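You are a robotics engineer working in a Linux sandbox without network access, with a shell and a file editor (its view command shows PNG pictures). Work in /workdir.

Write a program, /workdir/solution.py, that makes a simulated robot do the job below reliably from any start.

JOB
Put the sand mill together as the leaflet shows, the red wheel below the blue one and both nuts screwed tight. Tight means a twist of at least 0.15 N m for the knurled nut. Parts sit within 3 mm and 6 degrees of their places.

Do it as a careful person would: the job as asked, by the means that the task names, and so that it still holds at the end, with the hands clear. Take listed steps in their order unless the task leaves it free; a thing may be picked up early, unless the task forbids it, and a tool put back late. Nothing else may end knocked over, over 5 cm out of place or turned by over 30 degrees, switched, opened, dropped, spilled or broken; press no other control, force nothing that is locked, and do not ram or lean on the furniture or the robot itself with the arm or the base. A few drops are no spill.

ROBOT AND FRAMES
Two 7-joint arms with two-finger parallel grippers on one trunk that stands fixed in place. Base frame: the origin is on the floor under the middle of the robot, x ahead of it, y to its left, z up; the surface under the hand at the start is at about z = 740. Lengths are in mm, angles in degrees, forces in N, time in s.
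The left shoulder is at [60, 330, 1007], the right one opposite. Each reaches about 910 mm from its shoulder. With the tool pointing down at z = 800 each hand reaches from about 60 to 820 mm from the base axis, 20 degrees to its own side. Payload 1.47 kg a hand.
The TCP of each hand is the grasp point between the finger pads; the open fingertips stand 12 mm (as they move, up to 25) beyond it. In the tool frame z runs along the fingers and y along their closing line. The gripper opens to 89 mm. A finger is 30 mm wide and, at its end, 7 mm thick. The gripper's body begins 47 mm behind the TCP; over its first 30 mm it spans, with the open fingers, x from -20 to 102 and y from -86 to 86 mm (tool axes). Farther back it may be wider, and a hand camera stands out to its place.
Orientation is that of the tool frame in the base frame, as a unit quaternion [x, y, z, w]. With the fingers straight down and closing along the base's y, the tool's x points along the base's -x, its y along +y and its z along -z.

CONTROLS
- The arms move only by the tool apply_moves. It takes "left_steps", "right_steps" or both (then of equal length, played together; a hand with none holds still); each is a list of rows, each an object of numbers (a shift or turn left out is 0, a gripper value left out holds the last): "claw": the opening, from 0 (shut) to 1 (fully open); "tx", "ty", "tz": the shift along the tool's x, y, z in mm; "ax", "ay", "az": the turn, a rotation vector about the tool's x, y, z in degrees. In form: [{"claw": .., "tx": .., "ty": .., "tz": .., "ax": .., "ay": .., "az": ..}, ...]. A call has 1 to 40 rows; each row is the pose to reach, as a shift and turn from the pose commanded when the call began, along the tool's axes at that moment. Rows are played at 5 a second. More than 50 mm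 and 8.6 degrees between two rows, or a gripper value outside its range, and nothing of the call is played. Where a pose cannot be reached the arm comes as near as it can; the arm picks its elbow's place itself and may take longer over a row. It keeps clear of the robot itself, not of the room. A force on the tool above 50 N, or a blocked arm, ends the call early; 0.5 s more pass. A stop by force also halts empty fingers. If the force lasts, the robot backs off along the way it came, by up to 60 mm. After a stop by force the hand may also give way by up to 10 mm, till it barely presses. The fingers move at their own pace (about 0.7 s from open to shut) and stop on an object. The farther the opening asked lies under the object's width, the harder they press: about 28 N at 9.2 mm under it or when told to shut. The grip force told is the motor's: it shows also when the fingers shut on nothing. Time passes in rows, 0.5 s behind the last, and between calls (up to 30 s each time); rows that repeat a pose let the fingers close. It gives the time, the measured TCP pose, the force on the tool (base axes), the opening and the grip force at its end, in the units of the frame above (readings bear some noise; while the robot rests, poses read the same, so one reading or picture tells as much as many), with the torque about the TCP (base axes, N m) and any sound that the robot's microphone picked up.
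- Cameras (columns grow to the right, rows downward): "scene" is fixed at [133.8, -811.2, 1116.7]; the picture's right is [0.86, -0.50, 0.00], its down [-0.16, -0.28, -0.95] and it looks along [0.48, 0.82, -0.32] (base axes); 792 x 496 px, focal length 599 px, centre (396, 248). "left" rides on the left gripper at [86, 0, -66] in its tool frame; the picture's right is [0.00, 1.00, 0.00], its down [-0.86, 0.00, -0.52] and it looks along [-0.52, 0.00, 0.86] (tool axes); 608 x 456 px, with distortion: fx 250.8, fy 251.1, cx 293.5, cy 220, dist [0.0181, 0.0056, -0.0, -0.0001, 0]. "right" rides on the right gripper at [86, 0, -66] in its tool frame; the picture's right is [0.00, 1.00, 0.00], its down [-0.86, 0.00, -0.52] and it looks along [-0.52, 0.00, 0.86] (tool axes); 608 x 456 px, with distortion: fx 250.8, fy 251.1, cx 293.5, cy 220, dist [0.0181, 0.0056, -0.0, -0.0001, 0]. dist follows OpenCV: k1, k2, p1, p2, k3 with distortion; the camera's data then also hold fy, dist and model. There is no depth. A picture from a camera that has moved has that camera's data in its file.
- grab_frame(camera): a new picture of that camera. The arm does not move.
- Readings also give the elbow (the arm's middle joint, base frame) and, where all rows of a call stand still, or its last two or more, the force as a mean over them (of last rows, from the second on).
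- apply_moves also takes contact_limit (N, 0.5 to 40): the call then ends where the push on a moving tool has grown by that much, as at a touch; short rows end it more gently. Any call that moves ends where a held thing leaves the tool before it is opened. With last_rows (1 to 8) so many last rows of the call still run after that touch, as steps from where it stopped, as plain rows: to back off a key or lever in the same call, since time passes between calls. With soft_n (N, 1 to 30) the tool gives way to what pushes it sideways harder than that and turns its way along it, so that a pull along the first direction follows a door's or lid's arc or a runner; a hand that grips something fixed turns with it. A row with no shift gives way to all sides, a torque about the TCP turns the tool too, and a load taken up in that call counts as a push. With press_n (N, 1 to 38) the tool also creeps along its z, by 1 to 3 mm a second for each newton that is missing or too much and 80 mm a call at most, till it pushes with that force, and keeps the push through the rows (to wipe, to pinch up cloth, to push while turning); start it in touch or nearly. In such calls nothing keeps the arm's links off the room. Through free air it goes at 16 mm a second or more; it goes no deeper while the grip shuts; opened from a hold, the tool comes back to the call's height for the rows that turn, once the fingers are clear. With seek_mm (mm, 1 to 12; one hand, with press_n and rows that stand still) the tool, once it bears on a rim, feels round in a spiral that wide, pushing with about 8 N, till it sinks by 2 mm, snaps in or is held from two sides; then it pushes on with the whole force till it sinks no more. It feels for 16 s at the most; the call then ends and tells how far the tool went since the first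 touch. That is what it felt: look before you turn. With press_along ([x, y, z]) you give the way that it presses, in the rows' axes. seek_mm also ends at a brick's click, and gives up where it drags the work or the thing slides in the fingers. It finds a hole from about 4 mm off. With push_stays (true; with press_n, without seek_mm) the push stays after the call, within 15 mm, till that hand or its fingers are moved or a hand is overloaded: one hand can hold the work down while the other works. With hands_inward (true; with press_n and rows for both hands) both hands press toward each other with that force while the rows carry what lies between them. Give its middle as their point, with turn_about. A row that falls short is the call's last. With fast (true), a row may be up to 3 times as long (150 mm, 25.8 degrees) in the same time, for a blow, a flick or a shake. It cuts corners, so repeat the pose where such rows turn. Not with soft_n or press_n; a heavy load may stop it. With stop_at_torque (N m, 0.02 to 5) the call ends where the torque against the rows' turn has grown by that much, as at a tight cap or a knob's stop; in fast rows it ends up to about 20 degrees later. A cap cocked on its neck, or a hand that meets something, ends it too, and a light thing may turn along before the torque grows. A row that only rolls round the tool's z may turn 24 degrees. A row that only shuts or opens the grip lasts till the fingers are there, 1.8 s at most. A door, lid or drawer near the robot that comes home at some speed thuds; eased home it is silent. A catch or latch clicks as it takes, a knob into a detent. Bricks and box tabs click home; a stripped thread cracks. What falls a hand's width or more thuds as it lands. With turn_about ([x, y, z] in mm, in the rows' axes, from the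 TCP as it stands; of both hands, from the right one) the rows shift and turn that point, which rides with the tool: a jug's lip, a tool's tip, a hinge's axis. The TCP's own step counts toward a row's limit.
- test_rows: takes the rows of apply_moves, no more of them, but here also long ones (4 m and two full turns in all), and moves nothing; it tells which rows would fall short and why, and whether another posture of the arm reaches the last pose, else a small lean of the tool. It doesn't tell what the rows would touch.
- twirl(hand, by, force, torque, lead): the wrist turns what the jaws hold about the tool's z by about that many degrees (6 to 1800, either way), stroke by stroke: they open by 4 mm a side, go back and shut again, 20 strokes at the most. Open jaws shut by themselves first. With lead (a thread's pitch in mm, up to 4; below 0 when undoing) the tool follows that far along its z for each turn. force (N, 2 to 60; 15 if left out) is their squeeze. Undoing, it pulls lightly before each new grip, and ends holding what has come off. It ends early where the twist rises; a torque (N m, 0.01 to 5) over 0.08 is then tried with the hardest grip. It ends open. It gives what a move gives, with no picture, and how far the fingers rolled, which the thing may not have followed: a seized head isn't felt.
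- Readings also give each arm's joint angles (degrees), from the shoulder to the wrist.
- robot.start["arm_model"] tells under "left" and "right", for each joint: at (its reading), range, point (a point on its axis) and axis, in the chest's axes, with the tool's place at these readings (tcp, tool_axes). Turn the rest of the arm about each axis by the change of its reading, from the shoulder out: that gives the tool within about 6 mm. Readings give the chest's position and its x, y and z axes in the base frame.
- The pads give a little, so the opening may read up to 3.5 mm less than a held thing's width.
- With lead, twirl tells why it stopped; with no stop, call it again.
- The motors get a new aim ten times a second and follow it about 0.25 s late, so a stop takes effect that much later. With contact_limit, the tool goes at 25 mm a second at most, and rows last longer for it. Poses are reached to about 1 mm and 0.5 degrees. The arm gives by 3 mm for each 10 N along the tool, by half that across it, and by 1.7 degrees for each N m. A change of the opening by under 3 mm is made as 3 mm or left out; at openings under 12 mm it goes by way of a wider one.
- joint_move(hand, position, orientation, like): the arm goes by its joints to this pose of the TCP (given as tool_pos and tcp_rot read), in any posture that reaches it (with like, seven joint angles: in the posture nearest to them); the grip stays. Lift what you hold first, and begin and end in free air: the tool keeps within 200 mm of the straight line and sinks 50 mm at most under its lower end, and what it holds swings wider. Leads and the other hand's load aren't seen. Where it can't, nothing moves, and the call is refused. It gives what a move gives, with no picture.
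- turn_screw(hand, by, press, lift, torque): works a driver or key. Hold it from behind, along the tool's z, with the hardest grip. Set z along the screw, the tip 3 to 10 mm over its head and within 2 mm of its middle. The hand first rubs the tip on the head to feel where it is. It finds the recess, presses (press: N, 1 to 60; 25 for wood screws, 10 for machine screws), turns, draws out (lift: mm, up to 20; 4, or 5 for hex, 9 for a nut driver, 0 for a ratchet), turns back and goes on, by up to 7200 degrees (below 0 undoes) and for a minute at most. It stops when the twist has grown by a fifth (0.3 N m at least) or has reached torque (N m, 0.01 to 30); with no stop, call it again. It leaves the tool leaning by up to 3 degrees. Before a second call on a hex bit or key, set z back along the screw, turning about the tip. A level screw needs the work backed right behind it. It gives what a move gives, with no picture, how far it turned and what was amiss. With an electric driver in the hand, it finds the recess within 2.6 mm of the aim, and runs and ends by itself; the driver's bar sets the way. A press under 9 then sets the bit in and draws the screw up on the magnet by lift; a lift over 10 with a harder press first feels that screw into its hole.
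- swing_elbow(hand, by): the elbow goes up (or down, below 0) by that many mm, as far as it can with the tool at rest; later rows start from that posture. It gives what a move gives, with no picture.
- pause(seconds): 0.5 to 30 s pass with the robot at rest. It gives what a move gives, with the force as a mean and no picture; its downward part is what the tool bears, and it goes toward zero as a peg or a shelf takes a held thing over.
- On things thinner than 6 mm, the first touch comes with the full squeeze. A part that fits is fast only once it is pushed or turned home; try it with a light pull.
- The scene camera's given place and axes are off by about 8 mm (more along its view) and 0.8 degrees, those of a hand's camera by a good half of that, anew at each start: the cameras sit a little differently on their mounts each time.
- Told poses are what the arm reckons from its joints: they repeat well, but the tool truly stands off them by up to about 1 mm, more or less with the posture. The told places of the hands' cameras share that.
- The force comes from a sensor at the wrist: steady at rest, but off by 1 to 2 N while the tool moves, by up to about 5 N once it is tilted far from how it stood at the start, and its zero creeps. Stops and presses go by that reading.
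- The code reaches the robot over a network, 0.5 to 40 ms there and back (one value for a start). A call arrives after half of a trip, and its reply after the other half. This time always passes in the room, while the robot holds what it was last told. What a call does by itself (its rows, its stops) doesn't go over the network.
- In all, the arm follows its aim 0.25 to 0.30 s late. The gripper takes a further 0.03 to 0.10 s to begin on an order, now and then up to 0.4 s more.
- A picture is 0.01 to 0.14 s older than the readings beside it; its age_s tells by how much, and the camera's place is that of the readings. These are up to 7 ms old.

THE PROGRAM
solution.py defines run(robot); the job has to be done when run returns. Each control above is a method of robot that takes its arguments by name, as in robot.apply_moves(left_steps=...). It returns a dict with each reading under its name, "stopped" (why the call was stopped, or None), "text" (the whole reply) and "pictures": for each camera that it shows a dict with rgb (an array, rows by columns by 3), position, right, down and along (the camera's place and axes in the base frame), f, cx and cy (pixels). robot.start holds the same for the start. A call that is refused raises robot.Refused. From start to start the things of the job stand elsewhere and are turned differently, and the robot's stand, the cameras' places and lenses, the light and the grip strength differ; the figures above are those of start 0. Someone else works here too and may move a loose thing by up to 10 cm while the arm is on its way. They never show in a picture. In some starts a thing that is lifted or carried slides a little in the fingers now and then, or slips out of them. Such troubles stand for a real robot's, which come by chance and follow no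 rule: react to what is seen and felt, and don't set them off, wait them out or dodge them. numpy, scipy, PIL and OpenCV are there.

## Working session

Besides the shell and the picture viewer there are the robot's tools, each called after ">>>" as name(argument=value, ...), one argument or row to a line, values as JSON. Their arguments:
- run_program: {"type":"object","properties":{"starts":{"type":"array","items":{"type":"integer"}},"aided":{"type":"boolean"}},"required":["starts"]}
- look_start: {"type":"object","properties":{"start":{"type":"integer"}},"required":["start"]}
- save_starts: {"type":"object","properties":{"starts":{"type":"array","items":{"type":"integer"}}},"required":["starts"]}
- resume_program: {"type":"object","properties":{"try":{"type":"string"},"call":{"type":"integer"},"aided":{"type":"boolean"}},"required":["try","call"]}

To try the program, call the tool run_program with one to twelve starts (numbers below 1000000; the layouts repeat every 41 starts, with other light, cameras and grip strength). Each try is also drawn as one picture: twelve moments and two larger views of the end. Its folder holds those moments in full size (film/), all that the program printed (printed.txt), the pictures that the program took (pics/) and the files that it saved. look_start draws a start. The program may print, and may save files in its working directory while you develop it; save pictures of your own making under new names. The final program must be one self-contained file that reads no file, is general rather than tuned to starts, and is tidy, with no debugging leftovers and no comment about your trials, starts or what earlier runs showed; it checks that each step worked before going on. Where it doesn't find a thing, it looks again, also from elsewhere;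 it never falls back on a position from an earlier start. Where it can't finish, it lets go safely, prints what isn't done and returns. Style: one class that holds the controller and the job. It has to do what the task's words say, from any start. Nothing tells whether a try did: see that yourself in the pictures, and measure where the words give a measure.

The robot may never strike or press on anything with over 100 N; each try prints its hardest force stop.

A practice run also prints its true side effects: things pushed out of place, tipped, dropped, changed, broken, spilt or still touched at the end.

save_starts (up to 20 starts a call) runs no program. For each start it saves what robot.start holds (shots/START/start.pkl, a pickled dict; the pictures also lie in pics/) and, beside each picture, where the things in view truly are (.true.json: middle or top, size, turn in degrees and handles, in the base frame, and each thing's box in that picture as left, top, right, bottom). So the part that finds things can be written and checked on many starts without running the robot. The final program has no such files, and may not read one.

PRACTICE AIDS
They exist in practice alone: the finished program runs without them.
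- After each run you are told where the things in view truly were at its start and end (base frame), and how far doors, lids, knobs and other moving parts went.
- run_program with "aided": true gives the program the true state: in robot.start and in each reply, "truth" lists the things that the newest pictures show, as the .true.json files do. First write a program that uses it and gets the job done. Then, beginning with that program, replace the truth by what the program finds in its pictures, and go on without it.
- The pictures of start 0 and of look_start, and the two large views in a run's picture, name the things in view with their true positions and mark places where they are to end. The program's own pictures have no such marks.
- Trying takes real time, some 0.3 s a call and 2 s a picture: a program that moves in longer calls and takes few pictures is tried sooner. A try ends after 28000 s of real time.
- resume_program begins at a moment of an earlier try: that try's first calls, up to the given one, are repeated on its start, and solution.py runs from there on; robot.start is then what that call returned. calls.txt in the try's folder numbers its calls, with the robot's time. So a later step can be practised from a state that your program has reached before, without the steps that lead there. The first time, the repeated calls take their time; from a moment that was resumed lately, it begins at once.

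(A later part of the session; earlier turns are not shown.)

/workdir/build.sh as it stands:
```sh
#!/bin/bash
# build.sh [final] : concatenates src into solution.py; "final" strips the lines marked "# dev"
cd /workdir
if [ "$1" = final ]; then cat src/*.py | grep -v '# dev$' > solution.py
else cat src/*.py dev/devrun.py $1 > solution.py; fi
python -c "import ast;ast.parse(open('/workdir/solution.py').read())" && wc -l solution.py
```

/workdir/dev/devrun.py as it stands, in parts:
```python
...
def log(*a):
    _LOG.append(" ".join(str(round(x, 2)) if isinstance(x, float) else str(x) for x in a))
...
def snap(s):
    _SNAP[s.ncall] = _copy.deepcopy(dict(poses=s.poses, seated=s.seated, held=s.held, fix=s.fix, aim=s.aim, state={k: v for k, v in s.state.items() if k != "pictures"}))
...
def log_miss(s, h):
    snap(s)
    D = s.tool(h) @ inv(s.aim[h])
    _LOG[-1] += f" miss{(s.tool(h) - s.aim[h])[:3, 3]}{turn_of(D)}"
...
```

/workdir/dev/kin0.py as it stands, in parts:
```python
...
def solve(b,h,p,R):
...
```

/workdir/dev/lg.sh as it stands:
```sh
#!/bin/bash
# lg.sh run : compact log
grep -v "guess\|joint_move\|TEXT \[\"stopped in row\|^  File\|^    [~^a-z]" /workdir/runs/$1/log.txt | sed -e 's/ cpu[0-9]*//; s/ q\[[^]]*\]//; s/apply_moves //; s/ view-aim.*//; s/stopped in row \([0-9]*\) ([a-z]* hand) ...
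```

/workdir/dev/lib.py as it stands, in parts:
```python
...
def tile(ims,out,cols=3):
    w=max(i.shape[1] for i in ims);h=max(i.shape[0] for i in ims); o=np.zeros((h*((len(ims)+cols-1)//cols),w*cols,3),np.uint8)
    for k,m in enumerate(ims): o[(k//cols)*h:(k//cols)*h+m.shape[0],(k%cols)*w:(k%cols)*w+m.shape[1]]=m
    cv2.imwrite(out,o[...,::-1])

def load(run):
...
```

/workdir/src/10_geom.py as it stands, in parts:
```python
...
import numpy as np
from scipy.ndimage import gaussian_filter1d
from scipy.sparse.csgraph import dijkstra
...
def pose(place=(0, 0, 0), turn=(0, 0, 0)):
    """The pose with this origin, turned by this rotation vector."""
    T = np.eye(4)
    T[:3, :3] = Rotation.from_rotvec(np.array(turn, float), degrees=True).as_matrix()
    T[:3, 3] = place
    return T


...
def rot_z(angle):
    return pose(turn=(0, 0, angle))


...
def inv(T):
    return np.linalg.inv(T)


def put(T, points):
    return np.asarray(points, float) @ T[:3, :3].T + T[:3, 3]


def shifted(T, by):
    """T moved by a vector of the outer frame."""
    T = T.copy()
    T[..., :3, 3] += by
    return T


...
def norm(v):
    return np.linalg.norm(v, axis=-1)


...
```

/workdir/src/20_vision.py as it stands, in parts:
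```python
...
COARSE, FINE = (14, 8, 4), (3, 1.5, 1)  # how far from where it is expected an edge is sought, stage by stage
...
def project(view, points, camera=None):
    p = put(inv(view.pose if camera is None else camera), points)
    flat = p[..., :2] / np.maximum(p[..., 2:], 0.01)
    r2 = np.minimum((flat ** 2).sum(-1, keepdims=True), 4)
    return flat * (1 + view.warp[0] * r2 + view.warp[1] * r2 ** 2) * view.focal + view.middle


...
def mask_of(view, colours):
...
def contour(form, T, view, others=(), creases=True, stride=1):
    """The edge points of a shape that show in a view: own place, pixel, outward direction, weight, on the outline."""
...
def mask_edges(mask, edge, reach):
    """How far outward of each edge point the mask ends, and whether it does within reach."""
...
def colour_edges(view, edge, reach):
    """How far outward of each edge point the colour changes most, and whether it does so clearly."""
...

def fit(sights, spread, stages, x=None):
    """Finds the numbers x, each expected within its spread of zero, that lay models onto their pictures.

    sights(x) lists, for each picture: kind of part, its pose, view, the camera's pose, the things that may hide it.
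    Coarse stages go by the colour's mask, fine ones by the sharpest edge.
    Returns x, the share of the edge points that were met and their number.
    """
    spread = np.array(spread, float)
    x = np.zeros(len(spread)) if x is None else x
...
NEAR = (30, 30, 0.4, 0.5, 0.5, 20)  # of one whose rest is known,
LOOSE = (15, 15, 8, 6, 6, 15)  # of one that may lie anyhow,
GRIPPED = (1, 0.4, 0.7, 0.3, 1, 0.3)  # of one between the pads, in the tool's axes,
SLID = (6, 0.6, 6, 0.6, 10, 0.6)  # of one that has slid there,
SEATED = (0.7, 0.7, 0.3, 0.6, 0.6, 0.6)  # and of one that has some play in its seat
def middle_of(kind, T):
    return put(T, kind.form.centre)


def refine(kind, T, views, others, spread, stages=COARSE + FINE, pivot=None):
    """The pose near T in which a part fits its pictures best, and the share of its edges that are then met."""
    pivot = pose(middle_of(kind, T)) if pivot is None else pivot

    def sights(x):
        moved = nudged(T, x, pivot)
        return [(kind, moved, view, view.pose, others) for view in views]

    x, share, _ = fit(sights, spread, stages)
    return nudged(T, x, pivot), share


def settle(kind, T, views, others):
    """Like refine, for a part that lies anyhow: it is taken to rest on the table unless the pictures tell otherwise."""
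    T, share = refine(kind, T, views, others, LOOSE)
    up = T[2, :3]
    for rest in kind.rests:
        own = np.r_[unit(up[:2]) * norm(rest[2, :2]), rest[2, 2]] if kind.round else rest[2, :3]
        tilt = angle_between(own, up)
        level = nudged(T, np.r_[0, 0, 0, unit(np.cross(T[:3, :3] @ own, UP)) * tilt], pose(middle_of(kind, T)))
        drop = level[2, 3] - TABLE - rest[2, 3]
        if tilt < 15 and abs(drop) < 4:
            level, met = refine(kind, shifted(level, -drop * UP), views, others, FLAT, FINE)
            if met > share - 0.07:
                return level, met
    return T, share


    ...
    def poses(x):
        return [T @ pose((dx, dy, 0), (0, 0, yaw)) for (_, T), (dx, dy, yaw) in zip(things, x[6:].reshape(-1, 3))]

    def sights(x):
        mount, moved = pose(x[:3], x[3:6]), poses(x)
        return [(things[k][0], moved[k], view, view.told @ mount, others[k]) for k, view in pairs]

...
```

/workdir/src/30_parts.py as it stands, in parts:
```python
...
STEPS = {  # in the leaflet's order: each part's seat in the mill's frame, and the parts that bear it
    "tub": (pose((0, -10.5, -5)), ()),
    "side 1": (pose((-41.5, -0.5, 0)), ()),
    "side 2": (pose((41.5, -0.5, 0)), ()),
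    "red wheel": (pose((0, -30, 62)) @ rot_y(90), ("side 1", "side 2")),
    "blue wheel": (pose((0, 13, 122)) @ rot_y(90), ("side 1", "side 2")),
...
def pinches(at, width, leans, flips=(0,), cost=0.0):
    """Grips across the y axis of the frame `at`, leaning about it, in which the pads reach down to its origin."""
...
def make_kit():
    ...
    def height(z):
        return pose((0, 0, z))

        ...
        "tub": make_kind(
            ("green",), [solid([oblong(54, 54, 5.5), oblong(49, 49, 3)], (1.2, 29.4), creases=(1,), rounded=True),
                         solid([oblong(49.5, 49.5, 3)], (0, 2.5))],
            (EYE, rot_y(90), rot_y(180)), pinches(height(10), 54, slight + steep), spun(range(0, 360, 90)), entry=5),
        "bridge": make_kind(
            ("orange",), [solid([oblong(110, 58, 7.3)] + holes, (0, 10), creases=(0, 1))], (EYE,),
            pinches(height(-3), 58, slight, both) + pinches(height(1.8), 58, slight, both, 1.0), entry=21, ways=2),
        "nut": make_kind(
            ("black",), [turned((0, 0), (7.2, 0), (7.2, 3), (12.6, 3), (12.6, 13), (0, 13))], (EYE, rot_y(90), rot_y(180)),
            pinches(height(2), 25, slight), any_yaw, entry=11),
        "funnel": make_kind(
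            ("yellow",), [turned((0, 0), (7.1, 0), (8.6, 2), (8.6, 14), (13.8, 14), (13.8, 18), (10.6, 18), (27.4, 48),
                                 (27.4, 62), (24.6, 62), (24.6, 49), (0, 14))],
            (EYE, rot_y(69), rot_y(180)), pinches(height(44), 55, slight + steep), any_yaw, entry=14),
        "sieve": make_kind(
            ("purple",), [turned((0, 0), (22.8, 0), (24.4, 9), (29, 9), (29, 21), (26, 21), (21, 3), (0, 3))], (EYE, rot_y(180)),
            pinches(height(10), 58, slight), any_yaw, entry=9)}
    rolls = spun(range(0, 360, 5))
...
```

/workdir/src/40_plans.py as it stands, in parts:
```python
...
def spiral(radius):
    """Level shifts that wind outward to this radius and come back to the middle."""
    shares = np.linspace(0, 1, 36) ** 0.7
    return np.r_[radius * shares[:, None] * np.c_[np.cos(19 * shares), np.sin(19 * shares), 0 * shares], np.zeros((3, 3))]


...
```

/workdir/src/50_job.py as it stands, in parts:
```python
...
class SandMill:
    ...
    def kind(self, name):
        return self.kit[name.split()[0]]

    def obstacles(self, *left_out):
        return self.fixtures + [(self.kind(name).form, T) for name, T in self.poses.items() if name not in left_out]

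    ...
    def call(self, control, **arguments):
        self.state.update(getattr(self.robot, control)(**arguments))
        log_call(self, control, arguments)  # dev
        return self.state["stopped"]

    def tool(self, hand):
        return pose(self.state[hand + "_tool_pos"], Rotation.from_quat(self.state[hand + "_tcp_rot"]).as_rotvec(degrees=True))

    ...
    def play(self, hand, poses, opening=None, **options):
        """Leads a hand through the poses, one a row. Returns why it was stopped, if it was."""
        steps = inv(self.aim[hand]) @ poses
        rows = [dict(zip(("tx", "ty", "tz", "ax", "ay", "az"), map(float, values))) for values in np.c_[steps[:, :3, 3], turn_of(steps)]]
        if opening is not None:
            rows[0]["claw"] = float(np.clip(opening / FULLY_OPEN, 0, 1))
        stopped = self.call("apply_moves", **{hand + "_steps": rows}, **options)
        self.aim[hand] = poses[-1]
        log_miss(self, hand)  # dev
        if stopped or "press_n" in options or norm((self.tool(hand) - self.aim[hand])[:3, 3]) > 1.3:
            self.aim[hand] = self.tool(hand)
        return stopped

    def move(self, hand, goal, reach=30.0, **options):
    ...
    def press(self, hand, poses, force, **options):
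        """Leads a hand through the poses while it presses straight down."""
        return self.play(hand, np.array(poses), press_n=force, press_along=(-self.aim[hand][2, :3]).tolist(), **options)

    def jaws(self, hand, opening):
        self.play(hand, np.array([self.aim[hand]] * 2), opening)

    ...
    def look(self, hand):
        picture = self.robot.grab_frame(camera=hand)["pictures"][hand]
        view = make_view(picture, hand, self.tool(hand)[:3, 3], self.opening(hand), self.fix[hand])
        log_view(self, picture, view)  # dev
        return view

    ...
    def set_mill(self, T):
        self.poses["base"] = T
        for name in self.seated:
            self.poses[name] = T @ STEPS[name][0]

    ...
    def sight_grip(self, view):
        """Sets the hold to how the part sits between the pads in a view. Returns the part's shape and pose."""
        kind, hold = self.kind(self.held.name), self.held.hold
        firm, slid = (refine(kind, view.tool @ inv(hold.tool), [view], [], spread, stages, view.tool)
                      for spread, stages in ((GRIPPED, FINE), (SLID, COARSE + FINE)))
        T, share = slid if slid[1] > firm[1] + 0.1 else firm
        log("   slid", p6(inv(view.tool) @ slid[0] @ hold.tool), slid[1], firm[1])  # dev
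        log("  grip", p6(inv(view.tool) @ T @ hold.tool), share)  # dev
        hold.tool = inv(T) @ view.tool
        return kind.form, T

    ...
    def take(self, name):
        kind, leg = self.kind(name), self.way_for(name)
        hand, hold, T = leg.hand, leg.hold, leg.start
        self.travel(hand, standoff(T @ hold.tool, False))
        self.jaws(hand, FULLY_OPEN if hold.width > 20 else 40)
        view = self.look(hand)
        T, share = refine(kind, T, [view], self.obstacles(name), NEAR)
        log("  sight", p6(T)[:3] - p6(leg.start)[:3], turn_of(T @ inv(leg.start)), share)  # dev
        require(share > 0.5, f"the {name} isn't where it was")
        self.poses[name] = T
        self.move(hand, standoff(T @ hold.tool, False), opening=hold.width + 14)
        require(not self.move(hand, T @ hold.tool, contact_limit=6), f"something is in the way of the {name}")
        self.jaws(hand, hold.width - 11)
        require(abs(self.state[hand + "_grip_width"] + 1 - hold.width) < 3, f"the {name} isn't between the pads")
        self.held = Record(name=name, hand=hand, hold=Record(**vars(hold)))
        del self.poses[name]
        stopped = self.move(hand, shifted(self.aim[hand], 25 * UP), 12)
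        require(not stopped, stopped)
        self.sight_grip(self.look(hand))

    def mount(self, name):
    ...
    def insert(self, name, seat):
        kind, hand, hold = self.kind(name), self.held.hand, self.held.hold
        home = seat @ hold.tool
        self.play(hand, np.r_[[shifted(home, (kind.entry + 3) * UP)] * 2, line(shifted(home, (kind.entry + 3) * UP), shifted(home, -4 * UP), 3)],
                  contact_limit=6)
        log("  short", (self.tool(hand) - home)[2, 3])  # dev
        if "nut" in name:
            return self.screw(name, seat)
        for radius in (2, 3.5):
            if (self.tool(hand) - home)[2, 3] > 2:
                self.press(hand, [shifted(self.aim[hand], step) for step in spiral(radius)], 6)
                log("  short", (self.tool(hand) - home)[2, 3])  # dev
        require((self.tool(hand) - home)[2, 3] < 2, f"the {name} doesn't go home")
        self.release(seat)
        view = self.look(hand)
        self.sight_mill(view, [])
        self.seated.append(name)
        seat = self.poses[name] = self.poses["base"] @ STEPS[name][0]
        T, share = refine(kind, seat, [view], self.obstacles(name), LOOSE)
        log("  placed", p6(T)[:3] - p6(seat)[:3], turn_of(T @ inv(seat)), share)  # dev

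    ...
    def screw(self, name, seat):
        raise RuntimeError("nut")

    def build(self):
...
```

```bash
cd /workdir && for r in 016_start18 016_start33; do dev/lg.sh $r 150 | grep "^plan\|short\|placed\|sight\|grip\|bearer" | awk '/^plan/{if($2$3!=l){printf "\n%s %s %s:",$2,$3,$4};l=$2$3;next}{printf " |%s",$0}' | sed 's/  */ /g; s/\[ /[/g; s/ \]/]/g' ; done | cut -c1-620; dev/lg.sh 016_start18 200 | tail -14; dev/lg.sh 016_start33 200 | tail -7
```

```text
tub left 5.89: | sight [-1.94 -0.48 -0.18] [0.01 0.04 0.49] 0.88 | grip [-0.33 0.35 0.22 -0.07 -0.07 -0.02] 0.95 | grip [0.25 0.01 -0.05 0.01 -0.07 -0.01] 0.91 | grip [0.06 0.02 -0.05 0.01 0. -0.02] 0.87 | short -0.36 | placed [0.73 0.07 -0.09] [0.35 -0.67 0.12] 0.99
side 1 left: | sight [-2.38 -1.76 -0.01] [-0.12 0.02 -0.14] 0.97 | grip [-0.06 0.54 -0.46 0.32 0.12 -0.07] 0.96 | grip [0.07 0.2 -0.15 0.13 0. -0.02] 0.88 | grip [0.02 0.03 -0.04 0.03 -0.04 0.] 0.89 | short -0.01 | placed [0.3 -0.28 -0.64] [0.41 -0.14 0.19] 0.96
side 2 left: | sight [-1.9 -1.6 -0.02] [-0.14 -0.02 -0.2] 0.97 | grip [-0.33 0.44 -0.43 0.12 0.14 -0.03] 0.99 | grip [-0.11 0.09 0.07 -0. 0.01 0.04] 0.97 | grip [0. 0.04 0.01 0.02 0.05 -0.03] 0.93 | short 0.07 | placed [0.37 0.01 0.05] [0.3 -0.12 -0.26] 0.99
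red wheel left: | sight [-0.85 -0.29 0.03] [0.01 -0.02 -0.07] 0.85 | grip [-0.14 0.31 -0.04 -0.2 -0.08 0.05] 0.84 | grip [0.12 0.07 -0.05 -0.08 0.08 0.04] 0.72 | bearer side 1 [0.42 -0.21 0.24] 0.93 | bearer side 2 [0.22 -0.26 -0.17] 0.95 | grip [0.06 0. -0.06 -0.05 0.05 0.05] 0.74 | bearer side 1 [0.32 -0.19 0.32] 0.94 | bearer side 2 [0.17 -0.21 -0.14] 0.97 | short -0.26 | placed [2.36 -0.98 1.08] [0.83 0.88 0.2] 0.72
blue wheel left: | sight [-0.53 -0.35 0.04] [-0. 0.01 -0.11] 0.91 | grip [-0.08 0.21 -0.1 -0.05 -0.04 -0.03] 0.84 | grip [0.08 0.1 -0.06 0.01 0.05 -0.05] 0.79 | bearer side 1 [-0.18 -0.26 0.25] 0.95 | bearer side 2 [-0.16 -0.01 -0.23] 0.91 | grip [0.11 0.04 -0.1 0. 0.07 -0.] 0.78 | bearer side 1 [-0.16 -0.2 0.23] 0.95 | bearer side 2 [-0.23 0.01 -0.23] 0.94 | short 0.01 | placed [1.11 -0.76 1.72] [-0.05 -1.06 -0.37] 0.75
bridge right 5.13: | sight [-1.64 -0.14 -0.] [-0.04 0.14 0.29] 0.95 | grip [-0.13 0.01 -0.21 -0.17 0.01 0.07] 0.96 | grip [0.03 -0.06 -0. -0.09 0.06 0.05] 0.94 | bearer side 1 [-0.37 -0.08 0.06] 0.0 | bearer side 2 [0.04 0.01 0.06] 0.94 | grip [0.02 -0.03 -0.02 -0.09 0.01 0.02] 0.96 | bearer side 1 [-0.5 0.2 -0.05] 1.0 | bearer side 2 [-0.15 -0.03 0.04] 0.94 | short 0.34 | placed [0.18 0.43 0.22] [0.15 -0.29 0.09] 0.97
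nut 1 right: | sight [-1.18 0.17 -0.11] [-0.01 -0.03 -0.16] 0.98 | grip [-1.74 0.12 1.67 -0.05 -0.13 -0.] 1.0 | grip [-0.1 0. 0.08 -0. 0. -0.] 1.0 | bearer bridge [0.12 -0.08 0.02] 0.93 | grip [0.01 -0. 0.05 -0. -0.05 0.] 0.97 | bearer bridge [0.14 -0.13 -0.02] 0.91 | short 9.13
tub right 5.43: | sight [-0.51 1.47 -0.11] [0.04 -0. -0.2] 0.88 | grip [-0.7 -0.17 -0.32 0.05 -0.08 -0.02] 0.68 | grip [-0.13 -0.07 0.1 0.01 -0.02 0.01] 0.7 | grip [-0.11 -0.02 0.11 -0.01 -0.04 0.01] 0.67 | short 4.76 | short 4.46 | short -0.24 | placed [0.17 0.04 -0.01] [-0.18 -0.01 0.02] 0.83
side 1 left: | sight [8.17 1.42 -0.03] [0.14 -0. 0.09] 0.58 | grip [0.05 -0.02 0.1 -0.11 0.03 0.07] 0.56 | grip [-7.72 -0.39 -0.55 -0.01 -0.41 -0.09] 0.93 | grip [-0.11 -0.07 0.14 -0.05 -0.1 0.02] 0.92 | short 0.53 | placed [0.22 0.05 -0.01] [-0.08 0.14 0.09] 0.98
side 2 left: | sight [6.04 1.04 -0.03] [-0.06 0.02 -0.7] 0.7 | grip [-6.99 -0.47 -0.41 -0.24 -0.13 -0.28] 0.97 | grip [0.1 -0.02 0.1 -0.03 0.02 0.03] 0.92 | grip [-0.01 0.01 0.03 0.07 -0.03 0.03] 0.92 | short 0.04 | placed [6.4 -4.51 1.45] [-1.06 -2.32 -0.13] 0.74
red wheel right: | sight [-0.1 0.48 0.06] [-0. 0.04 -0.34] 0.92 | grip [0.14 0. -0.01 0.02 0.1 0.01] 0.75 | grip [0.18 -0.04 -0.15 0.03 0.1 -0.01] 0.75 | bearer side 1 [0.04 0.11 0.03] 0.87 | bearer side 2 [0.1 0.32 0.23] 0.96 | grip [0.08 0. -0.16 0. 0.04 0.02] 0.76 | bearer side 1 [-0.01 -0.02 0.05] 0.94 | bearer side 2 [0.04 0.26 0.27] 0.97 | short 0.27 | placed [1.32 0.93 1.81] [-0.55 -0.05 0.39] 0.9
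blue wheel left: | sight [-0.01 0.75 -0.01] [-0.01 -0.02 0.27] 0.84 | grip [0.04 -0.21 0.04 0.01 0.05 0.03] 0.81 | grip [-0.02 -0.01 -0.05 -0.01 0.01 0.02] 0.81 | bearer side 1 [0.02 0.06 0.07] 0.91 | bearer side 2 [0.07 0.04 -0.11] 0.95 | grip [0.05 -0.03 -0.02 -0.01 0.04 0.02] 0.79 | bearer side 1 [-0.09 0.02 0.04] 0.93 | bearer side 2 [0.06 -0.04 -0.11] 0.93 | short 0.43 | placed [0.16 -1.34 1.69] [0.02 -0.41 -0.17] 0.82
bridge right 5.22: | sight [-0.45 0.62 0.17] [-0.04 0.12 -0.02] 0.98 | grip [-0.04 -0.2 -0.72 -0.04 0.02 -0.18] 0.89 | grip [0.06 0.01 -0.03 -0.06 0.08 -0.04] 0.99 | bearer side 1 [0.06 0. -0.03] 0.8 | bearer side 2 [-0.18 0.21 0.11] 0.95 | grip [-0.01 -0.01 -0. -0.04 0.01 -0.01] 0.99 | bearer side 1 [0.01 0.03 0.] 0.0 | bearer side 2 [-0.15 0.22 0.19] 0.95 | short 0.36 | placed [-0.31 0.6 0.53] [0.01 -0.1 -0.27] 0.98
nut 1 right: | sight [-0.32 0.66 -0.09] [0.01 -0.03 -0.16] 1.0 | grip [-1.19 -0.18 0.94 0.07 0.59 0.] 0.98 | grip [-0.09 0.05 0.07 -0.01 0.03 -0.] 0.94 | bearer bridge [0.2 0.4 0.1] 0.9 | grip [0.05 0.01 0.03 0. -0.03 -0.] 0.9 | bearer bridge [0.18 0.32 0.1] 0.96 | short 9.49
 off [ 0.59 0.31 -5.44] [-0.01 -0.2 -0.23]
 #167 253.4s r n1 pos[494.9, -19.0, 984.5] F[0.1, 0.5, 0.1] M[-0.09, 0.02, 0.0] w25.6/21.9 miss[-0.29 -0.21 -0.16][-0.15 0.27 -0.02]
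 #168 look right v49
 slid [-0.03 0.02 0.68 -0.02 -1.38 -0. ] 0.97 0.97
 grip [ 0.01 -0. 0.05 -0. -0.05 0. ] 0.97
 mill [-0.04 -0.13 0.2 0.02 -0. -0. ] 0.91
 bearer bridge [ 0.14 -0.13 -0.02] 0.91
 off [0.38 0.04 0.17] [ 0.05 -0.24 -0.06]
 #169 256.0s r n9 {'contact_limit': 6} pos[495.5, -18.1, 974.8] F[0.0, 0.6, 0.5] M[-0.1, -0.02, -0.01] w25.6/21.8 STOP7 touch
 short 9.13
Traceback (most recent call last):
RuntimeError: nut

 off [-0.08 0.28 0.11] [-0.13 -0.05 0.28]
 #172 286.0s r n9 {'contact_limit': 6} pos[486.1, -76.4, 974.5] F[0.1, 0.0, -0.2] M[0.0, -0.01, 0.02] w25.6/22.1 STOP7 touch
 short 9.49
Traceback (most recent call last):
RuntimeError: nut
```

View /workdir/runs/016_start18/film.png

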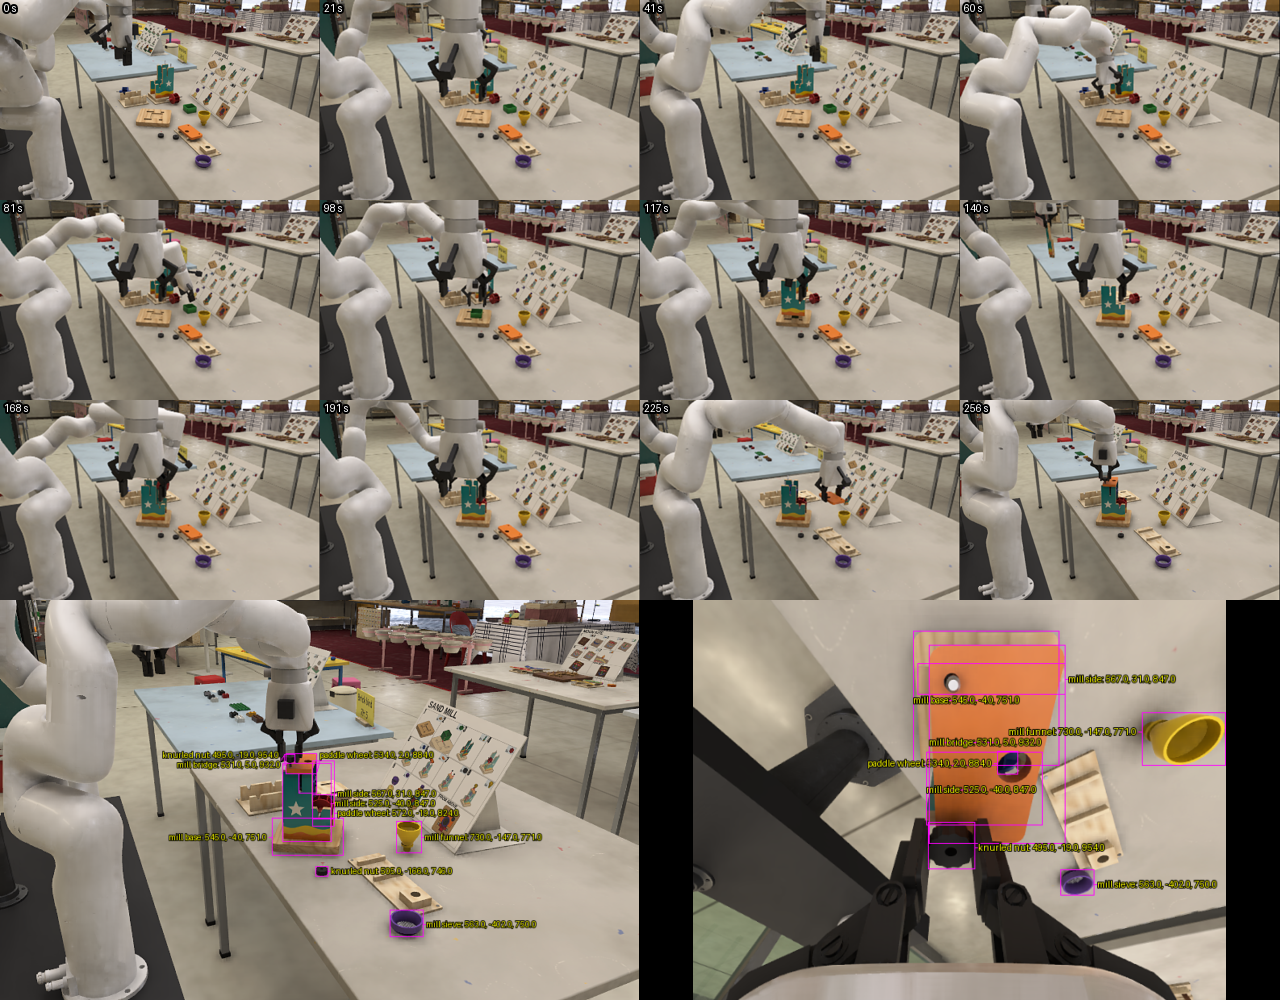

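```bash
cd /workdir && for r in 016_start18 016_start33; do grep " look " runs/$r/log.txt | tail -4 | awk '{printf "%s ",$1}'; done; RAW=1 S=400 C=3 python dev/ov.py 016_start18 156:nut_1:50 161:nut_1:50 168:nut_1:50 && cp v/a.png v/b.png && S=400 C=3 python dev/ov.py 016_start18 156:nut_1:50 161:nut_1:50 168:nut_1:50 && python -c "
import cv2,numpy as np
a=np.vstack([cv2.imread('v/b.png'),cv2.imread('v/a.png')]); cv2.imwrite('v/a.png',(255*(a/255.)**0.6).astype(np.uint8))"
```

```text
#158 #163 #166 #168 #161 #166 #169 #171 Traceback (most recent call last):
  File "/workdir/dev/ov.py", line 5, in <module>
    a=a.split(':'); call=int(a[0]); i=[p['call'] for p in d['pics']].index(call); v=d['view'](i)
                                      ~~~~~~~~~~~~~~~~~~~~~~~~~~~~~~~~~~~~^^^^^^
ValueError: 156 is not in list
```

```bash
cd /workdir && cat > dev/two.sh <<'E'
#!/bin/bash
# raw row over overlay row; G = gamma
cd /workdir; export S=${S:-400} C=${C:-3}
RAW=1 python dev/ov.py "$@" && cp v/a.png v/b.png && python dev/ov.py "$@" && python -c "
import cv2,numpy as np
a=np.vstack([cv2.imread('v/b.png'),cv2.imread('v/a.png')]); cv2.imwrite('v/a.png',(255*(a/255.)**${G:-1}).astype(np.uint8))"
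E
chmod +x dev/two.sh; G=0.55 dev/two.sh 016_start18 158:nut_1:35 163:nut_1:45 168:nut_1:45
```

```text
(no output)
```

View /workdir/v/a.png

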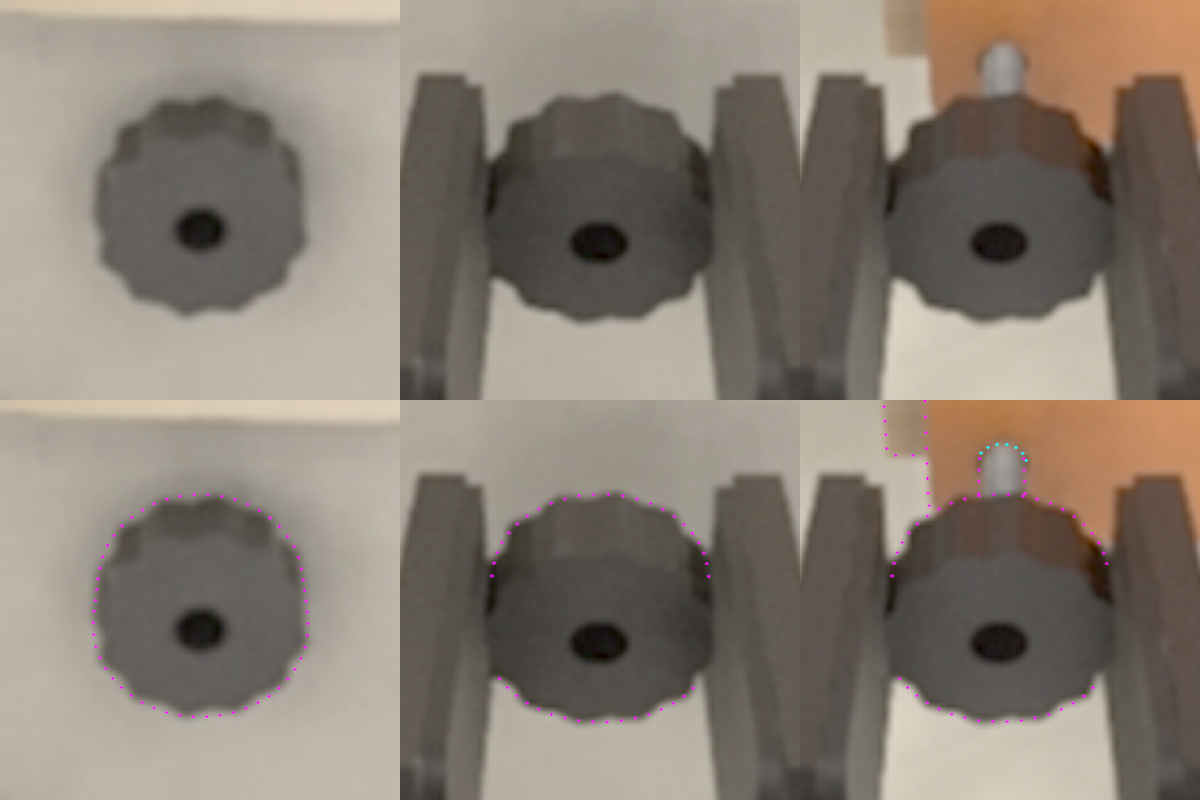

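```bash
cd /workdir && python - <<'E'
s=open('src/20_vision.py').read()
a=s.index("def fit("); b=s.index("FLAT = ")
s=s[:a]+'''def match(kind, T, view, others, stage):
    """Pairs a part's edge points with edges of a picture: by its colour's mask in a coarse stage, else by the sharpest one."""
    coarse = stage > FINE[0]
    edge = contour(kind.form, T, view, others, creases=not coarse, stride=1 + coarse)
    reach = max(stage * view.focal[0] / norm(middle_of(kind, T) - view.pose[:3, 3]), 3 if coarse else 1.3 + stage / 3)
    offset, found = np.zeros(0), np.zeros(0, bool)
    if len(edge.points):
        offset, found = mask_edges(mask_of(view, kind.colours), edge, reach) if coarse else colour_edges(view, edge, reach)
    total = edge.weight.sum()
    worth = min(1, 40 / max(total, 1))  # the errors of one picture's many points go together
    return Record(points=edge.points[found], normal=edge.normal[found], goal=(edge.pixels + offset[:, None] * edge.normal)[found],
                  outline=edge.outline[found, None], total=total,
                  terms=np.c_[edge.weight[found], np.tile((reach / 4, worth), (found.sum(), 1))])


def fit(sights, spread, stages, x=None):
    """Finds the numbers x, each expected within its spread of zero, that lay models onto their pictures.

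    sights(x) lists, for each picture: kind of part, its pose, view, the camera's pose, the things that may hide it.
    Blur makes an outline seem a little wider or narrower, which is allowed for.
    Returns x and the share of the edge points that were met.
    """
    x = np.zeros(len(spread)) if x is None else x
    for stage in stages:
        matches = [match(kind, T, Record(**{**vars(view), "pose": camera}), others, stage) for kind, T, view, camera, others in sights(x)]
        weight, scale, worth = np.vstack([m.terms for m in matches] + [np.zeros((0, 3))]).T
        if weight.sum() < 4:
            return x, 0.0

        def misses(x):
            return np.concatenate([np.sum((project(view, put(T, m.points), camera) - m.goal) * m.normal, 1)
                                   for (_, T, view, camera, _), m in zip(sights(x), matches)])

        miss = misses(x)
        slopes = np.column_stack([(misses(x + step) - miss) / 0.01 for step in 0.01 * np.eye(len(x))]
                                 + [block_diag(*(m.outline for m in matches))])
        firmness = np.r_[spread, np.full(len(matches), 0.6)] ** -2.0
        change, pull = np.zeros(len(firmness)), firmness * np.r_[x, np.zeros(len(matches))]
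        for _ in range(8):
            trust = worth * weight / (1 + ((miss + slopes @ change) / scale) ** 2) / (2 * scale) ** 2
            change = -np.linalg.solve(slopes.T * trust @ slopes + np.diag(firmness), slopes.T * trust @ miss + pull)
        x = x + change[:len(x)]
    return x, weight[np.abs(miss + slopes @ change) < np.maximum(1.0, 1.5 * scale)].sum() / sum(m.total for m in matches)


'''+s[b:]
s=s.replace("x, share, _ = fit(","x, share = fit(")
s=s.replace("GRIPPED = (1, 0.4, 0.7, 0.3, 1, 0.3)","GRIPPED = (1, 0.4, 0.3, 0.3, 0.5, 0.3)")
s=s.replace('''def settle(''','''def follow(kind, T, views, others, spread, wide, pivot=None):
    """Like refine, for a part that is most likely still at T, but may have moved by the spread `wide`."""
    stayed = refine(kind, T, views, others, spread, FINE, pivot)
    moved = stayed if stayed[1] > 0.85 else refine(kind, T, views, others, wide, pivot=pivot)
    log("   follow", stayed[1], moved[1], (moved[0] - T)[:3, 3])  # dev
    return moved if moved[1] > stayed[1] + 0.1 else stayed


def settle(''')
open('src/20_vision.py','w').write(s)
s=open('src/10_geom.py').read()
s=s.replace("from scipy.ndimage","from scipy.linalg import block_diag\nfrom scipy.ndimage")
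open('src/10_geom.py','w').write(s)
s=open('src/30_parts.py').read()
s=s.replace("(12.6, 3), (12.6, 13)","(12.4, 3), (12.4, 13)").replace("pinches(height(2), 25, slight)","pinches(height(2), 25.5, slight)")
open('src/30_parts.py','w').write(s)
s=open('src/50_job.py').read()
a=s.index("        firm, slid = ("); b=s.index('        log("  grip"')
s=s[:a]+"        T, share = follow(kind, view.tool @ inv(hold.tool), [view], [], GRIPPED, SLID, view.tool)\n"+s[b:]
s=s.replace("x, share, _ = fit(","x, share = fit(")
s=s.replace("refine(kind, T, [view], self.obstacles(name), NEAR)","follow(kind, T, [view], self.obstacles(name), NEAR, NEAR)")
s=s.replace("refine(kind, seat, [view], self.obstacles(name), LOOSE)","follow(kind, seat, [view], self.obstacles(name), SEATED, LOOSE)")
open('src/50_job.py','w').write(s)
E
cat > dev/x1.py <<'E'
RESUME=("016_start18",169)
def dev_main(m):
    h="right"
    m.press(h,[shifted(m.aim[h], step) for step in spiral(3.5)],4)
    m.call("pause",hand=h,seconds=0.5) if 0 else None
    m.look(h)
    for k in range(3):
        m.call("twirl",hand=h,by=360,force=15,lead=1.0); m.aim[h]=m.tool(h)
        m.look(h)
E
./build.sh dev/x1.py
```

```text
1299 solution.py
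```

>>> resume_program(
  try="016_start18",
  call=169,
)

```text
start 18: the program ran to its end; ended at 338 s after 8 calls; force stops 0; side effects: none; picture: runs/017_start18/film.png
truly, at the start (base frame, mm): mill base middle [545.0, -4.0, 751.0], turned 59.0 degrees; catch tub middle [749.0, 12.0, 755.0], turned -92.0 degrees; mill side middle [692.0, 265.0, 847.0], turned -90.0 degrees; mill side middle [692.0, 195.0, 847.0], turned -90.0 degrees; paddle wheel middle [726.0, 138.0, 768.0], turned 7.0 degrees; paddle wheel middle [514.0, 343.0, 768.0], turned 154.0 degrees; mill bridge middle [620.0, -210.0, 763.0], turned -87.0 degrees; mill funnel middle [730.0, -147.0, 771.0], turned 11.0 degrees; mill sieve middle [563.0, -402.0, 750.0], turned -59.0 degrees; knurled nut middle [505.0, -166.0, 746.0], turned -64.0 degrees; knurled nut middle [557.0, -204.0, 746.0], turned 143.0 degrees
truly, at the end (base frame, mm): mill base middle [545.0, -4.0, 751.0], turned 59.0 degrees; mill side middle [567.0, 31.0, 847.0], turned 59.0 degrees; mill side middle [525.0, -40.0, 848.0], turned 59.0 degrees; paddle wheel middle [572.0, -19.0, 824.0], turned -121.0 degrees; paddle wheel middle [534.0, 2.0, 884.0], turned -121.0 degrees; mill bridge middle [531.0, 4.0, 932.0], turned 60.0 degrees; mill funnel middle [730.0, -147.0, 771.0], turned 11.0 degrees; mill sieve middle [563.0, -402.0, 750.0], turned -59.0 degrees; knurled nut middle [505.0, -166.0, 746.0], turned -64.0 degrees; knurled nut middle [494.0, -21.0, 947.0], turned -167.0 degrees
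t 338.1 cpu 1 pics 4
```

```bash
cd /workdir && cut -c1-480 runs/017_start18/log.txt | grep -v " look "
```

```text
  #170 264.5s cpu1 apply_moves r n39 {'press_n': 4, 'press_along': [-0.002923184608120355, 0.0010205813802950782, 0.9999952066912091]} pos[496.0, -18.7, 975.0] q[33, 12, 3, 100, 0, 67, -23] F[0.8, 0.0, 3.6] M[-0.11, 0.01, 0.0] w25.6/21.9  miss[ 0.72  0.26 13.33][ 0.04 -0.11 -0.02]
  #172 283.7s cpu1 twirl r n0 {'by': 360, 'force': 15, 'lead': 1.0} pos[494.7, -19.2, 974.9] q[42, 12, -7, 101, 2, 67, 155] F[0.2, 0.5, 0.3] M[-0.1, 0.03, -0.01] w38.4/0.0 
     TEXT ['fingers rolled: 360.0', 'strokes: 3']
  #174 311.1s cpu1 twirl r n0 {'by': 360, 'force': 15, 'lead': 1.0} pos[493.9, -20.4, 974.3] q[38, 11, -2, 102, 0, 66, 156] F[0.2, 0.8, 0.6] M[-0.13, 0.02, -0.03] w38.4/0.0 
     TEXT ['fingers rolled: 360.0', 'strokes: 3']
  #176 338.1s cpu1 twirl r n0 {'by': 360, 'force': 15, 'lead': 1.0} pos[493.4, -20.2, 973.9] q[35, 11, 1, 102, -1, 66, 157] F[0.3, 0.7, 0.1] M[-0.13, 0.04, 0.0] w38.4/0.1 
     TEXT ['fingers rolled: 360.0', 'strokes: 3']
```

```bash
cd /workdir && ls runs/017_start18/pics | head -20; cat > dev/raw.py <<'E'
"""raw.py run x y z half : raw crops of all pictures round a point"""
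from lib import *
d=load(sys.argv[1]); P=np.array(list(map(float,sys.argv[2:5]))); r=float(sys.argv[5]); ims=[]; size=int(os.environ.get('S',300))
for i in (map(int,sys.argv[6:]) if sys.argv[6:] else range(len(d['pics']))):
    v=d['view'](i); c=project(v,P); sc=size/(2*r); M=np.array([[sc,0,-(c[0]-r)*sc],[0,sc,-(c[1]-r)*sc]])
    ims.append((255*(cv2.warpAffine(np.clip(v.rgb*(170/np.percentile(v.rgb,80)),0,255).astype(np.uint8),M,(size,size),flags=cv2.INTER_CUBIC)/255.)**0.7).astype(np.uint8))
tile(ims,'/workdir/v/a.png',min(4,len(ims)))
E
python dev/raw.py 017_start18 493.5 -20.5 950 70
```

```text
202_right.json
202_right.png
205_right.json
205_right.png
208_right.json
208_right.png
211_right.json
211_right.png
```

View /workdir/v/a.png

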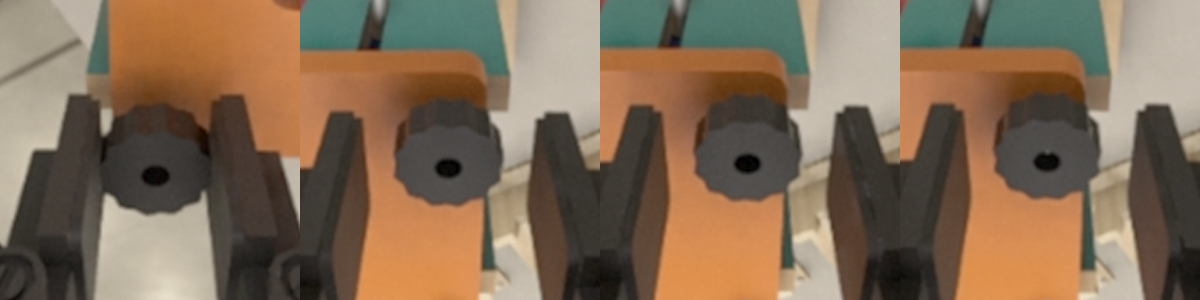

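```bash
cd /workdir && grep -n "plan nut" -B3 runs/016_start18/log.txt | cut -c1-100 | head -5;  grep "plan nut" -B3 runs/016_start33/log.txt | cut -c1-100 | head -5; python - <<'E'
s=open('src/50_job.py').read()
s=s.replace("""        if "nut" in name:
            return self.screw(name, seat)
        for radius""","""        if "nut" in name:
            return self.screw(name, seat)
        for radius""")
s=s.replace("""        raise RuntimeError("nut")
""","""        hand = self.held.hand
        self.press(hand, [self.aim[hand]] * 6, 4)
        self.look(hand)
        self.call("twirl", hand=hand, by=1800, force=15, lead=1.0, torque=0.25)
        self.aim[hand] = self.tool(hand)
        self.look(hand)
        self.call("twirl", hand=hand, by=1800, force=15, lead=1.0, torque=0.25)
        self.aim[hand] = self.tool(hand)
        self.look(hand)
        raise RuntimeError("nut")
""")
s=s.replace("""        self.aim[hand] = poses[-1]
        log_miss(self, hand)  # dev
        if stopped or "press_n" in options or norm((self.tool(hand) - self.aim[hand])[:3, 3]) > 1.3:
            self.aim[hand] = self.tool(hand)
""","""        self.aim[hand] = poses[-1]
        log_miss(self, hand)  # dev
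        if stopped or "press_n" in options or norm((self.tool(hand) - self.aim[hand])[:3, 3]) > 1.3:
            self.aim[hand] = self.tool(hand)
        snap(self)  # dev
""")
open('src/50_job.py','w').write(s)
E
cat > dev/x1.py <<'E'
RESUME=("016_start18",154)
def dev_main(m):
    m.seated=list(STEPS)[:6]; m.set_mill(m.poses["base"])
    m.take("nut 1"); m.mount("nut 1")
E
./build.sh dev/x1.py
```

```text
309-  #154 look right v45 view-aim [-0.7  -0.39 -0.4 ] [ 0.05 -0.11  0.  ]
310-  mill [ 0.11  0.28  0.07  0.   -0.   -0.09] 0.9
311-  placed [0.18 0.43 0.22] [ 0.15 -0.29  0.09] 0.97
312:plan nut 1 right 6.64 [ 558.92 -203.92  766.88 -179.98   -2.39   -0.  ] [494.35 -20.65 963.88 15
--
  #157 look right v45 view-aim [-0.71 -0.46 -0.54] [-0.04  0.12 -0.07]
  mill [-0.09 -0.14  0.16  0.01  0.01  0.18] 0.93
  placed [-0.31  0.6   0.53] [ 0.01 -0.1  -0.27] 0.98
plan nut 1 right 6.64 [630.24 -36.41 766.88 179.95   4.11  -0.  ] [ 484.7   -75.7   963.88 -169.44  
--
1304 solution.py
```

>>> resume_program(
  try="016_start18",
  call=154,
)

```text
start 18: the program ran to its end; ended at 380 s after 21 calls; force stops 0; side effects: none; picture: runs/018_start18/film.png
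truly, at the start (base frame, mm): mill base middle [545.0, -4.0, 751.0], turned 59.0 degrees; catch tub middle [749.0, 12.0, 755.0], turned -92.0 degrees; mill side middle [692.0, 265.0, 847.0], turned -90.0 degrees; mill side middle [692.0, 195.0, 847.0], turned -90.0 degrees; paddle wheel middle [726.0, 138.0, 768.0], turned 7.0 degrees; paddle wheel middle [514.0, 343.0, 768.0], turned 154.0 degrees; mill bridge middle [620.0, -210.0, 763.0], turned -87.0 degrees; mill funnel middle [730.0, -147.0, 771.0], turned 11.0 degrees; mill sieve middle [563.0, -402.0, 750.0], turned -59.0 degrees; knurled nut middle [505.0, -166.0, 746.0], turned -64.0 degrees; knurled nut middle [557.0, -204.0, 746.0], turned 143.0 degrees
truly, at the end (base frame, mm): mill base middle [545.0, -4.0, 751.0], turned 59.0 degrees; mill side middle [567.0, 31.0, 847.0], turned 59.0 degrees; mill side middle [525.0, -40.0, 847.0], turned 59.0 degrees; paddle wheel middle [572.0, -19.0, 824.0], turned -121.0 degrees; paddle wheel middle [534.0, 2.0, 884.0], turned -121.0 degrees; mill bridge middle [531.0, 4.0, 932.0], turned 59.0 degrees; mill funnel middle [730.0, -147.0, 771.0], turned 11.0 degrees; mill sieve middle [563.0, -402.0, 750.0], turned -59.0 degrees; knurled nut middle [505.0, -166.0, 746.0], turned -64.0 degrees; knurled nut middle [493.0, -21.0, 944.0], turned 15.0 degrees
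Traceback (most recent call last):
  File "solution.py", line 1293, in run
    dev_main(mill)
    ~~~~~~~~^^^^^^
  File "solution.py", line 1304, in dev_main
    m.take("nut 1"); m.mount("nut 1")
                     ~~~~~~~^^^^^^^^^
  File "solution.py", line 1195, in mount
    self.insert(name, seat)
    ~~~~~~~~~~~^^^^^^^^^^^^
  File "solution.py", line 1204, in insert
    return self.screw(name, seat)
           ~~~~~~~~~~^^^^^^^^^^^^
  File "solution.py", line 1234, in screw
    raise RuntimeError("nut")
RuntimeError: nut

t 380.4 cpu 3 pics 7
```

```bash
cd /workdir; dev/lg.sh 018_start18 330 | grep -v "^ #[0-9]* look"
```

```text
plan nut 1 right 6.54 [ 558.92 -203.92 766.87 -179.98 -2.39 -0. ] [494.56 -20.98 963.87 156.21 89.43 -0. ] True
 #157 241.5s r n2 pos[558.8, -203.6, 821.8] F[0.1, 0.5, 0.2] M[-0.09, 0.02, 0.0] w88.8/0.0 miss[-0.12 0.32 -0.07][-0.11 -0.12 0.19]
 follow 1.0 1.0 [-1.07 0.27 -0. ]
 sight [-1.07 0.27 -0. ] [-0.02 -0.01 2. ] 1.0
 #159 242.9s r n1 pos[557.6, -203.1, 821.5] F[0.0, 0.6, 0.3] M[-0.11, -0.01, -0.01] w39.2/0.1 miss[-0.24 0.51 -0.36][-0.09 -0.11 0.03]
 #160 245.6s r n2 {'contact_limit': 6} pos[557.8, -203.8, 766.6] F[0.0, 0.6, 0.4] M[-0.1, 0.0, -0.01] w39.2/0.0 miss[-0.05 -0.17 -0.26][-0.09 -0.11 0.03]
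 #161 246.8s r n2 pos[557.8, -203.8, 766.6] F[0.0, 0.4, 0.5] M[-0.09, 0.02, -0.01] w25.6/21.3 miss[-0.05 -0.17 -0.26][-0.09 -0.11 0.03]
 #162 248.0s r n3 pos[557.5, -203.6, 791.6] F[0.2, 0.5, -0.1] M[-0.09, 0.04, -0.01] w25.6/22.0 miss[-0.35 0.03 -0.26][-0.09 0.01 0.03]
 follow 1.0 1.0 [-0.45 -0.09 0.03]
 grip [-0.43 0.05 -0.03 -0.01 -0.03 -0. ] 1.0
plan nut 1 right 5.25 [ 557.75 -203.43 791.86 172.35 51.91 -0.01] [ 494.74 -20.58 963.84 -156.19 -89.42 -0.04] True
 follow 1.0 1.0 [-0.02 -0.03 -0.01]
 grip [-0.04 -0. 0.01 -0. 0. -0. ] 1.0
 mill [ 0.26 0.12 0.06 -0. 0.01 -0.2 ] 0.94
 bearer bridge [ 0.1 0.07 -0.09] 0.95
 off [-0.27 0.58 -6.44] [-0.06 0.18 -0.24]
 #167 253.6s r n1 pos[494.8, -20.8, 982.7] F[-0.1, 0.6, 0.2] M[-0.1, -0.01, 0.0] w25.6/21.7 miss[-0.03 -0.78 -0.06][ 0.02 -0.1 0.2 ]
 follow 1.0 1.0 [ 0.03 0.02 -0.01]
 grip [ 0.03 0.01 0.01 -0.01 -0.01 -0. ] 1.0
 mill [-0.02 0.25 0.13 0.01 0. 0.03] 0.92
 bearer bridge [ 0.17 -0.06 -0.06] 0.94
 off [-0.15 0.72 0.11] [-0.05 0.18 -0.21]
 #169 256.4s r n9 {'contact_limit': 6} pos[494.9, -20.0, 969.7] F[-0.2, 0.7, 0.8] M[-0.08, -0.04, 0.0] w25.3/22.0 STOP8 touch
 short 5.89
 #170 258.1s r n6 {'press_n': 4, 'press_along': [-0.0017352469028441052, -0.0009935687911447498, 0.9999980008676237]} pos[494.7, -20.6, 969.5] F[0.0, 1.1, 3.2] M[-0.09, 0.02, 0.0] w25.3/22.0 miss[-0.2 -0.6 -0.2][-0.04 -0.16 -0. ]
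 #172 320.2s twirl r n0 {'by': 1800, 'force': 15, 'lead': 1.0, 'torque': 0.25} pos[493.9, -20.6, 967.2] F[0.2, 0.6, 0.5] M[-0.12, 0.02, -0.01] w38.4/0.0 
 TEXT ['fingers rolled: 1080.0', 'strokes: 7']
 #174 380.4s twirl r n0 {'by': 1800, 'force': 15, 'lead': 1.0, 'torque': 0.25} pos[492.2, -19.7, 965.0] F[0.3, 0.6, 0.2] M[-0.11, 0.04, -0.01] w38.4/0.0 
 TEXT ['fingers rolled: 900.0', 'strokes: 6']
Traceback (most recent call last):
RuntimeError: nut
```

```bash
cd /workdir && tail -5 runs/018_start18/calls.txt; cat > dev/x1.py <<'E'
RESUME=("018_start18",175)
def dev_main(m):
    h="right"
    r=m.robot.twirl(hand=h,by=1800,force=15,lead=1.0,torque=0.25); log({k:v for k,v in r.items() if not k.startswith(("left","chest"))}); m.state.update(r); m.aim[h]=m.tool(h)
    m.look(h)
    r=m.robot.twirl(hand=h,by=90,force=15,lead=1.0,torque=0.25); log({k:v for k,v in r.items() if not k.startswith(("left","chest","right","text"))}); m.state.update(r); m.aim[h]=m.tool(h)
    m.look(h)
    m.jaws(h,14)
    for k in range(6):
        m.play(h,np.array([m.aim[h]@rot_z(a) for a in (1,2,2,2)]))
    m.jaws(h,38)
    m.look(h)
E
./build.sh dev/x1.py
```

```text
171 258.1 s grab_frame
172 320.2 s twirl
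173 320.3 s grab_frame
174 380.4 s twirl
175 380.4 s grab_frame
1312 solution.py
```

>>> resume_program(
  try="018_start18",
  call=175,
)

```text
start 18: the program ran to its end; ended at 436 s after 13 calls; force stops 0; side effects: none; picture: runs/019_start18/film.png
truly, at the start (base frame, mm): mill base middle [545.0, -4.0, 751.0], turned 59.0 degrees; catch tub middle [749.0, 12.0, 755.0], turned -92.0 degrees; mill side middle [692.0, 265.0, 847.0], turned -90.0 degrees; mill side middle [692.0, 195.0, 847.0], turned -90.0 degrees; paddle wheel middle [726.0, 138.0, 768.0], turned 7.0 degrees; paddle wheel middle [514.0, 343.0, 768.0], turned 154.0 degrees; mill bridge middle [620.0, -210.0, 763.0], turned -87.0 degrees; mill funnel middle [730.0, -147.0, 771.0], turned 11.0 degrees; mill sieve middle [563.0, -402.0, 750.0], turned -59.0 degrees; knurled nut middle [505.0, -166.0, 746.0], turned -64.0 degrees; knurled nut middle [557.0, -204.0, 746.0], turned 143.0 degrees
truly, at the end (base frame, mm): mill base middle [545.0, -4.0, 751.0], turned 59.0 degrees; catch tub middle [555.0, -10.0, 772.0], turned 149.0 degrees; mill side middle [567.0, 31.0, 847.0], turned 59.0 degrees; mill side middle [524.0, -40.0, 847.0], turned 59.0 degrees; paddle wheel middle [571.0, -19.0, 824.0], turned -121.0 degrees; paddle wheel middle [534.0, 2.0, 884.0], turned -121.0 degrees; mill bridge middle [531.0, 4.0, 932.0], turned 59.0 degrees; mill funnel middle [730.0, -147.0, 771.0], turned 11.0 degrees; mill sieve middle [563.0, -402.0, 750.0], turned -59.0 degrees; knurled nut middle [505.0, -166.0, 746.0], turned -64.0 degrees; knurled nut middle [493.0, -21.0, 943.0], turned 178.0 degrees
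t 436.3 cpu 1 pics 3
```

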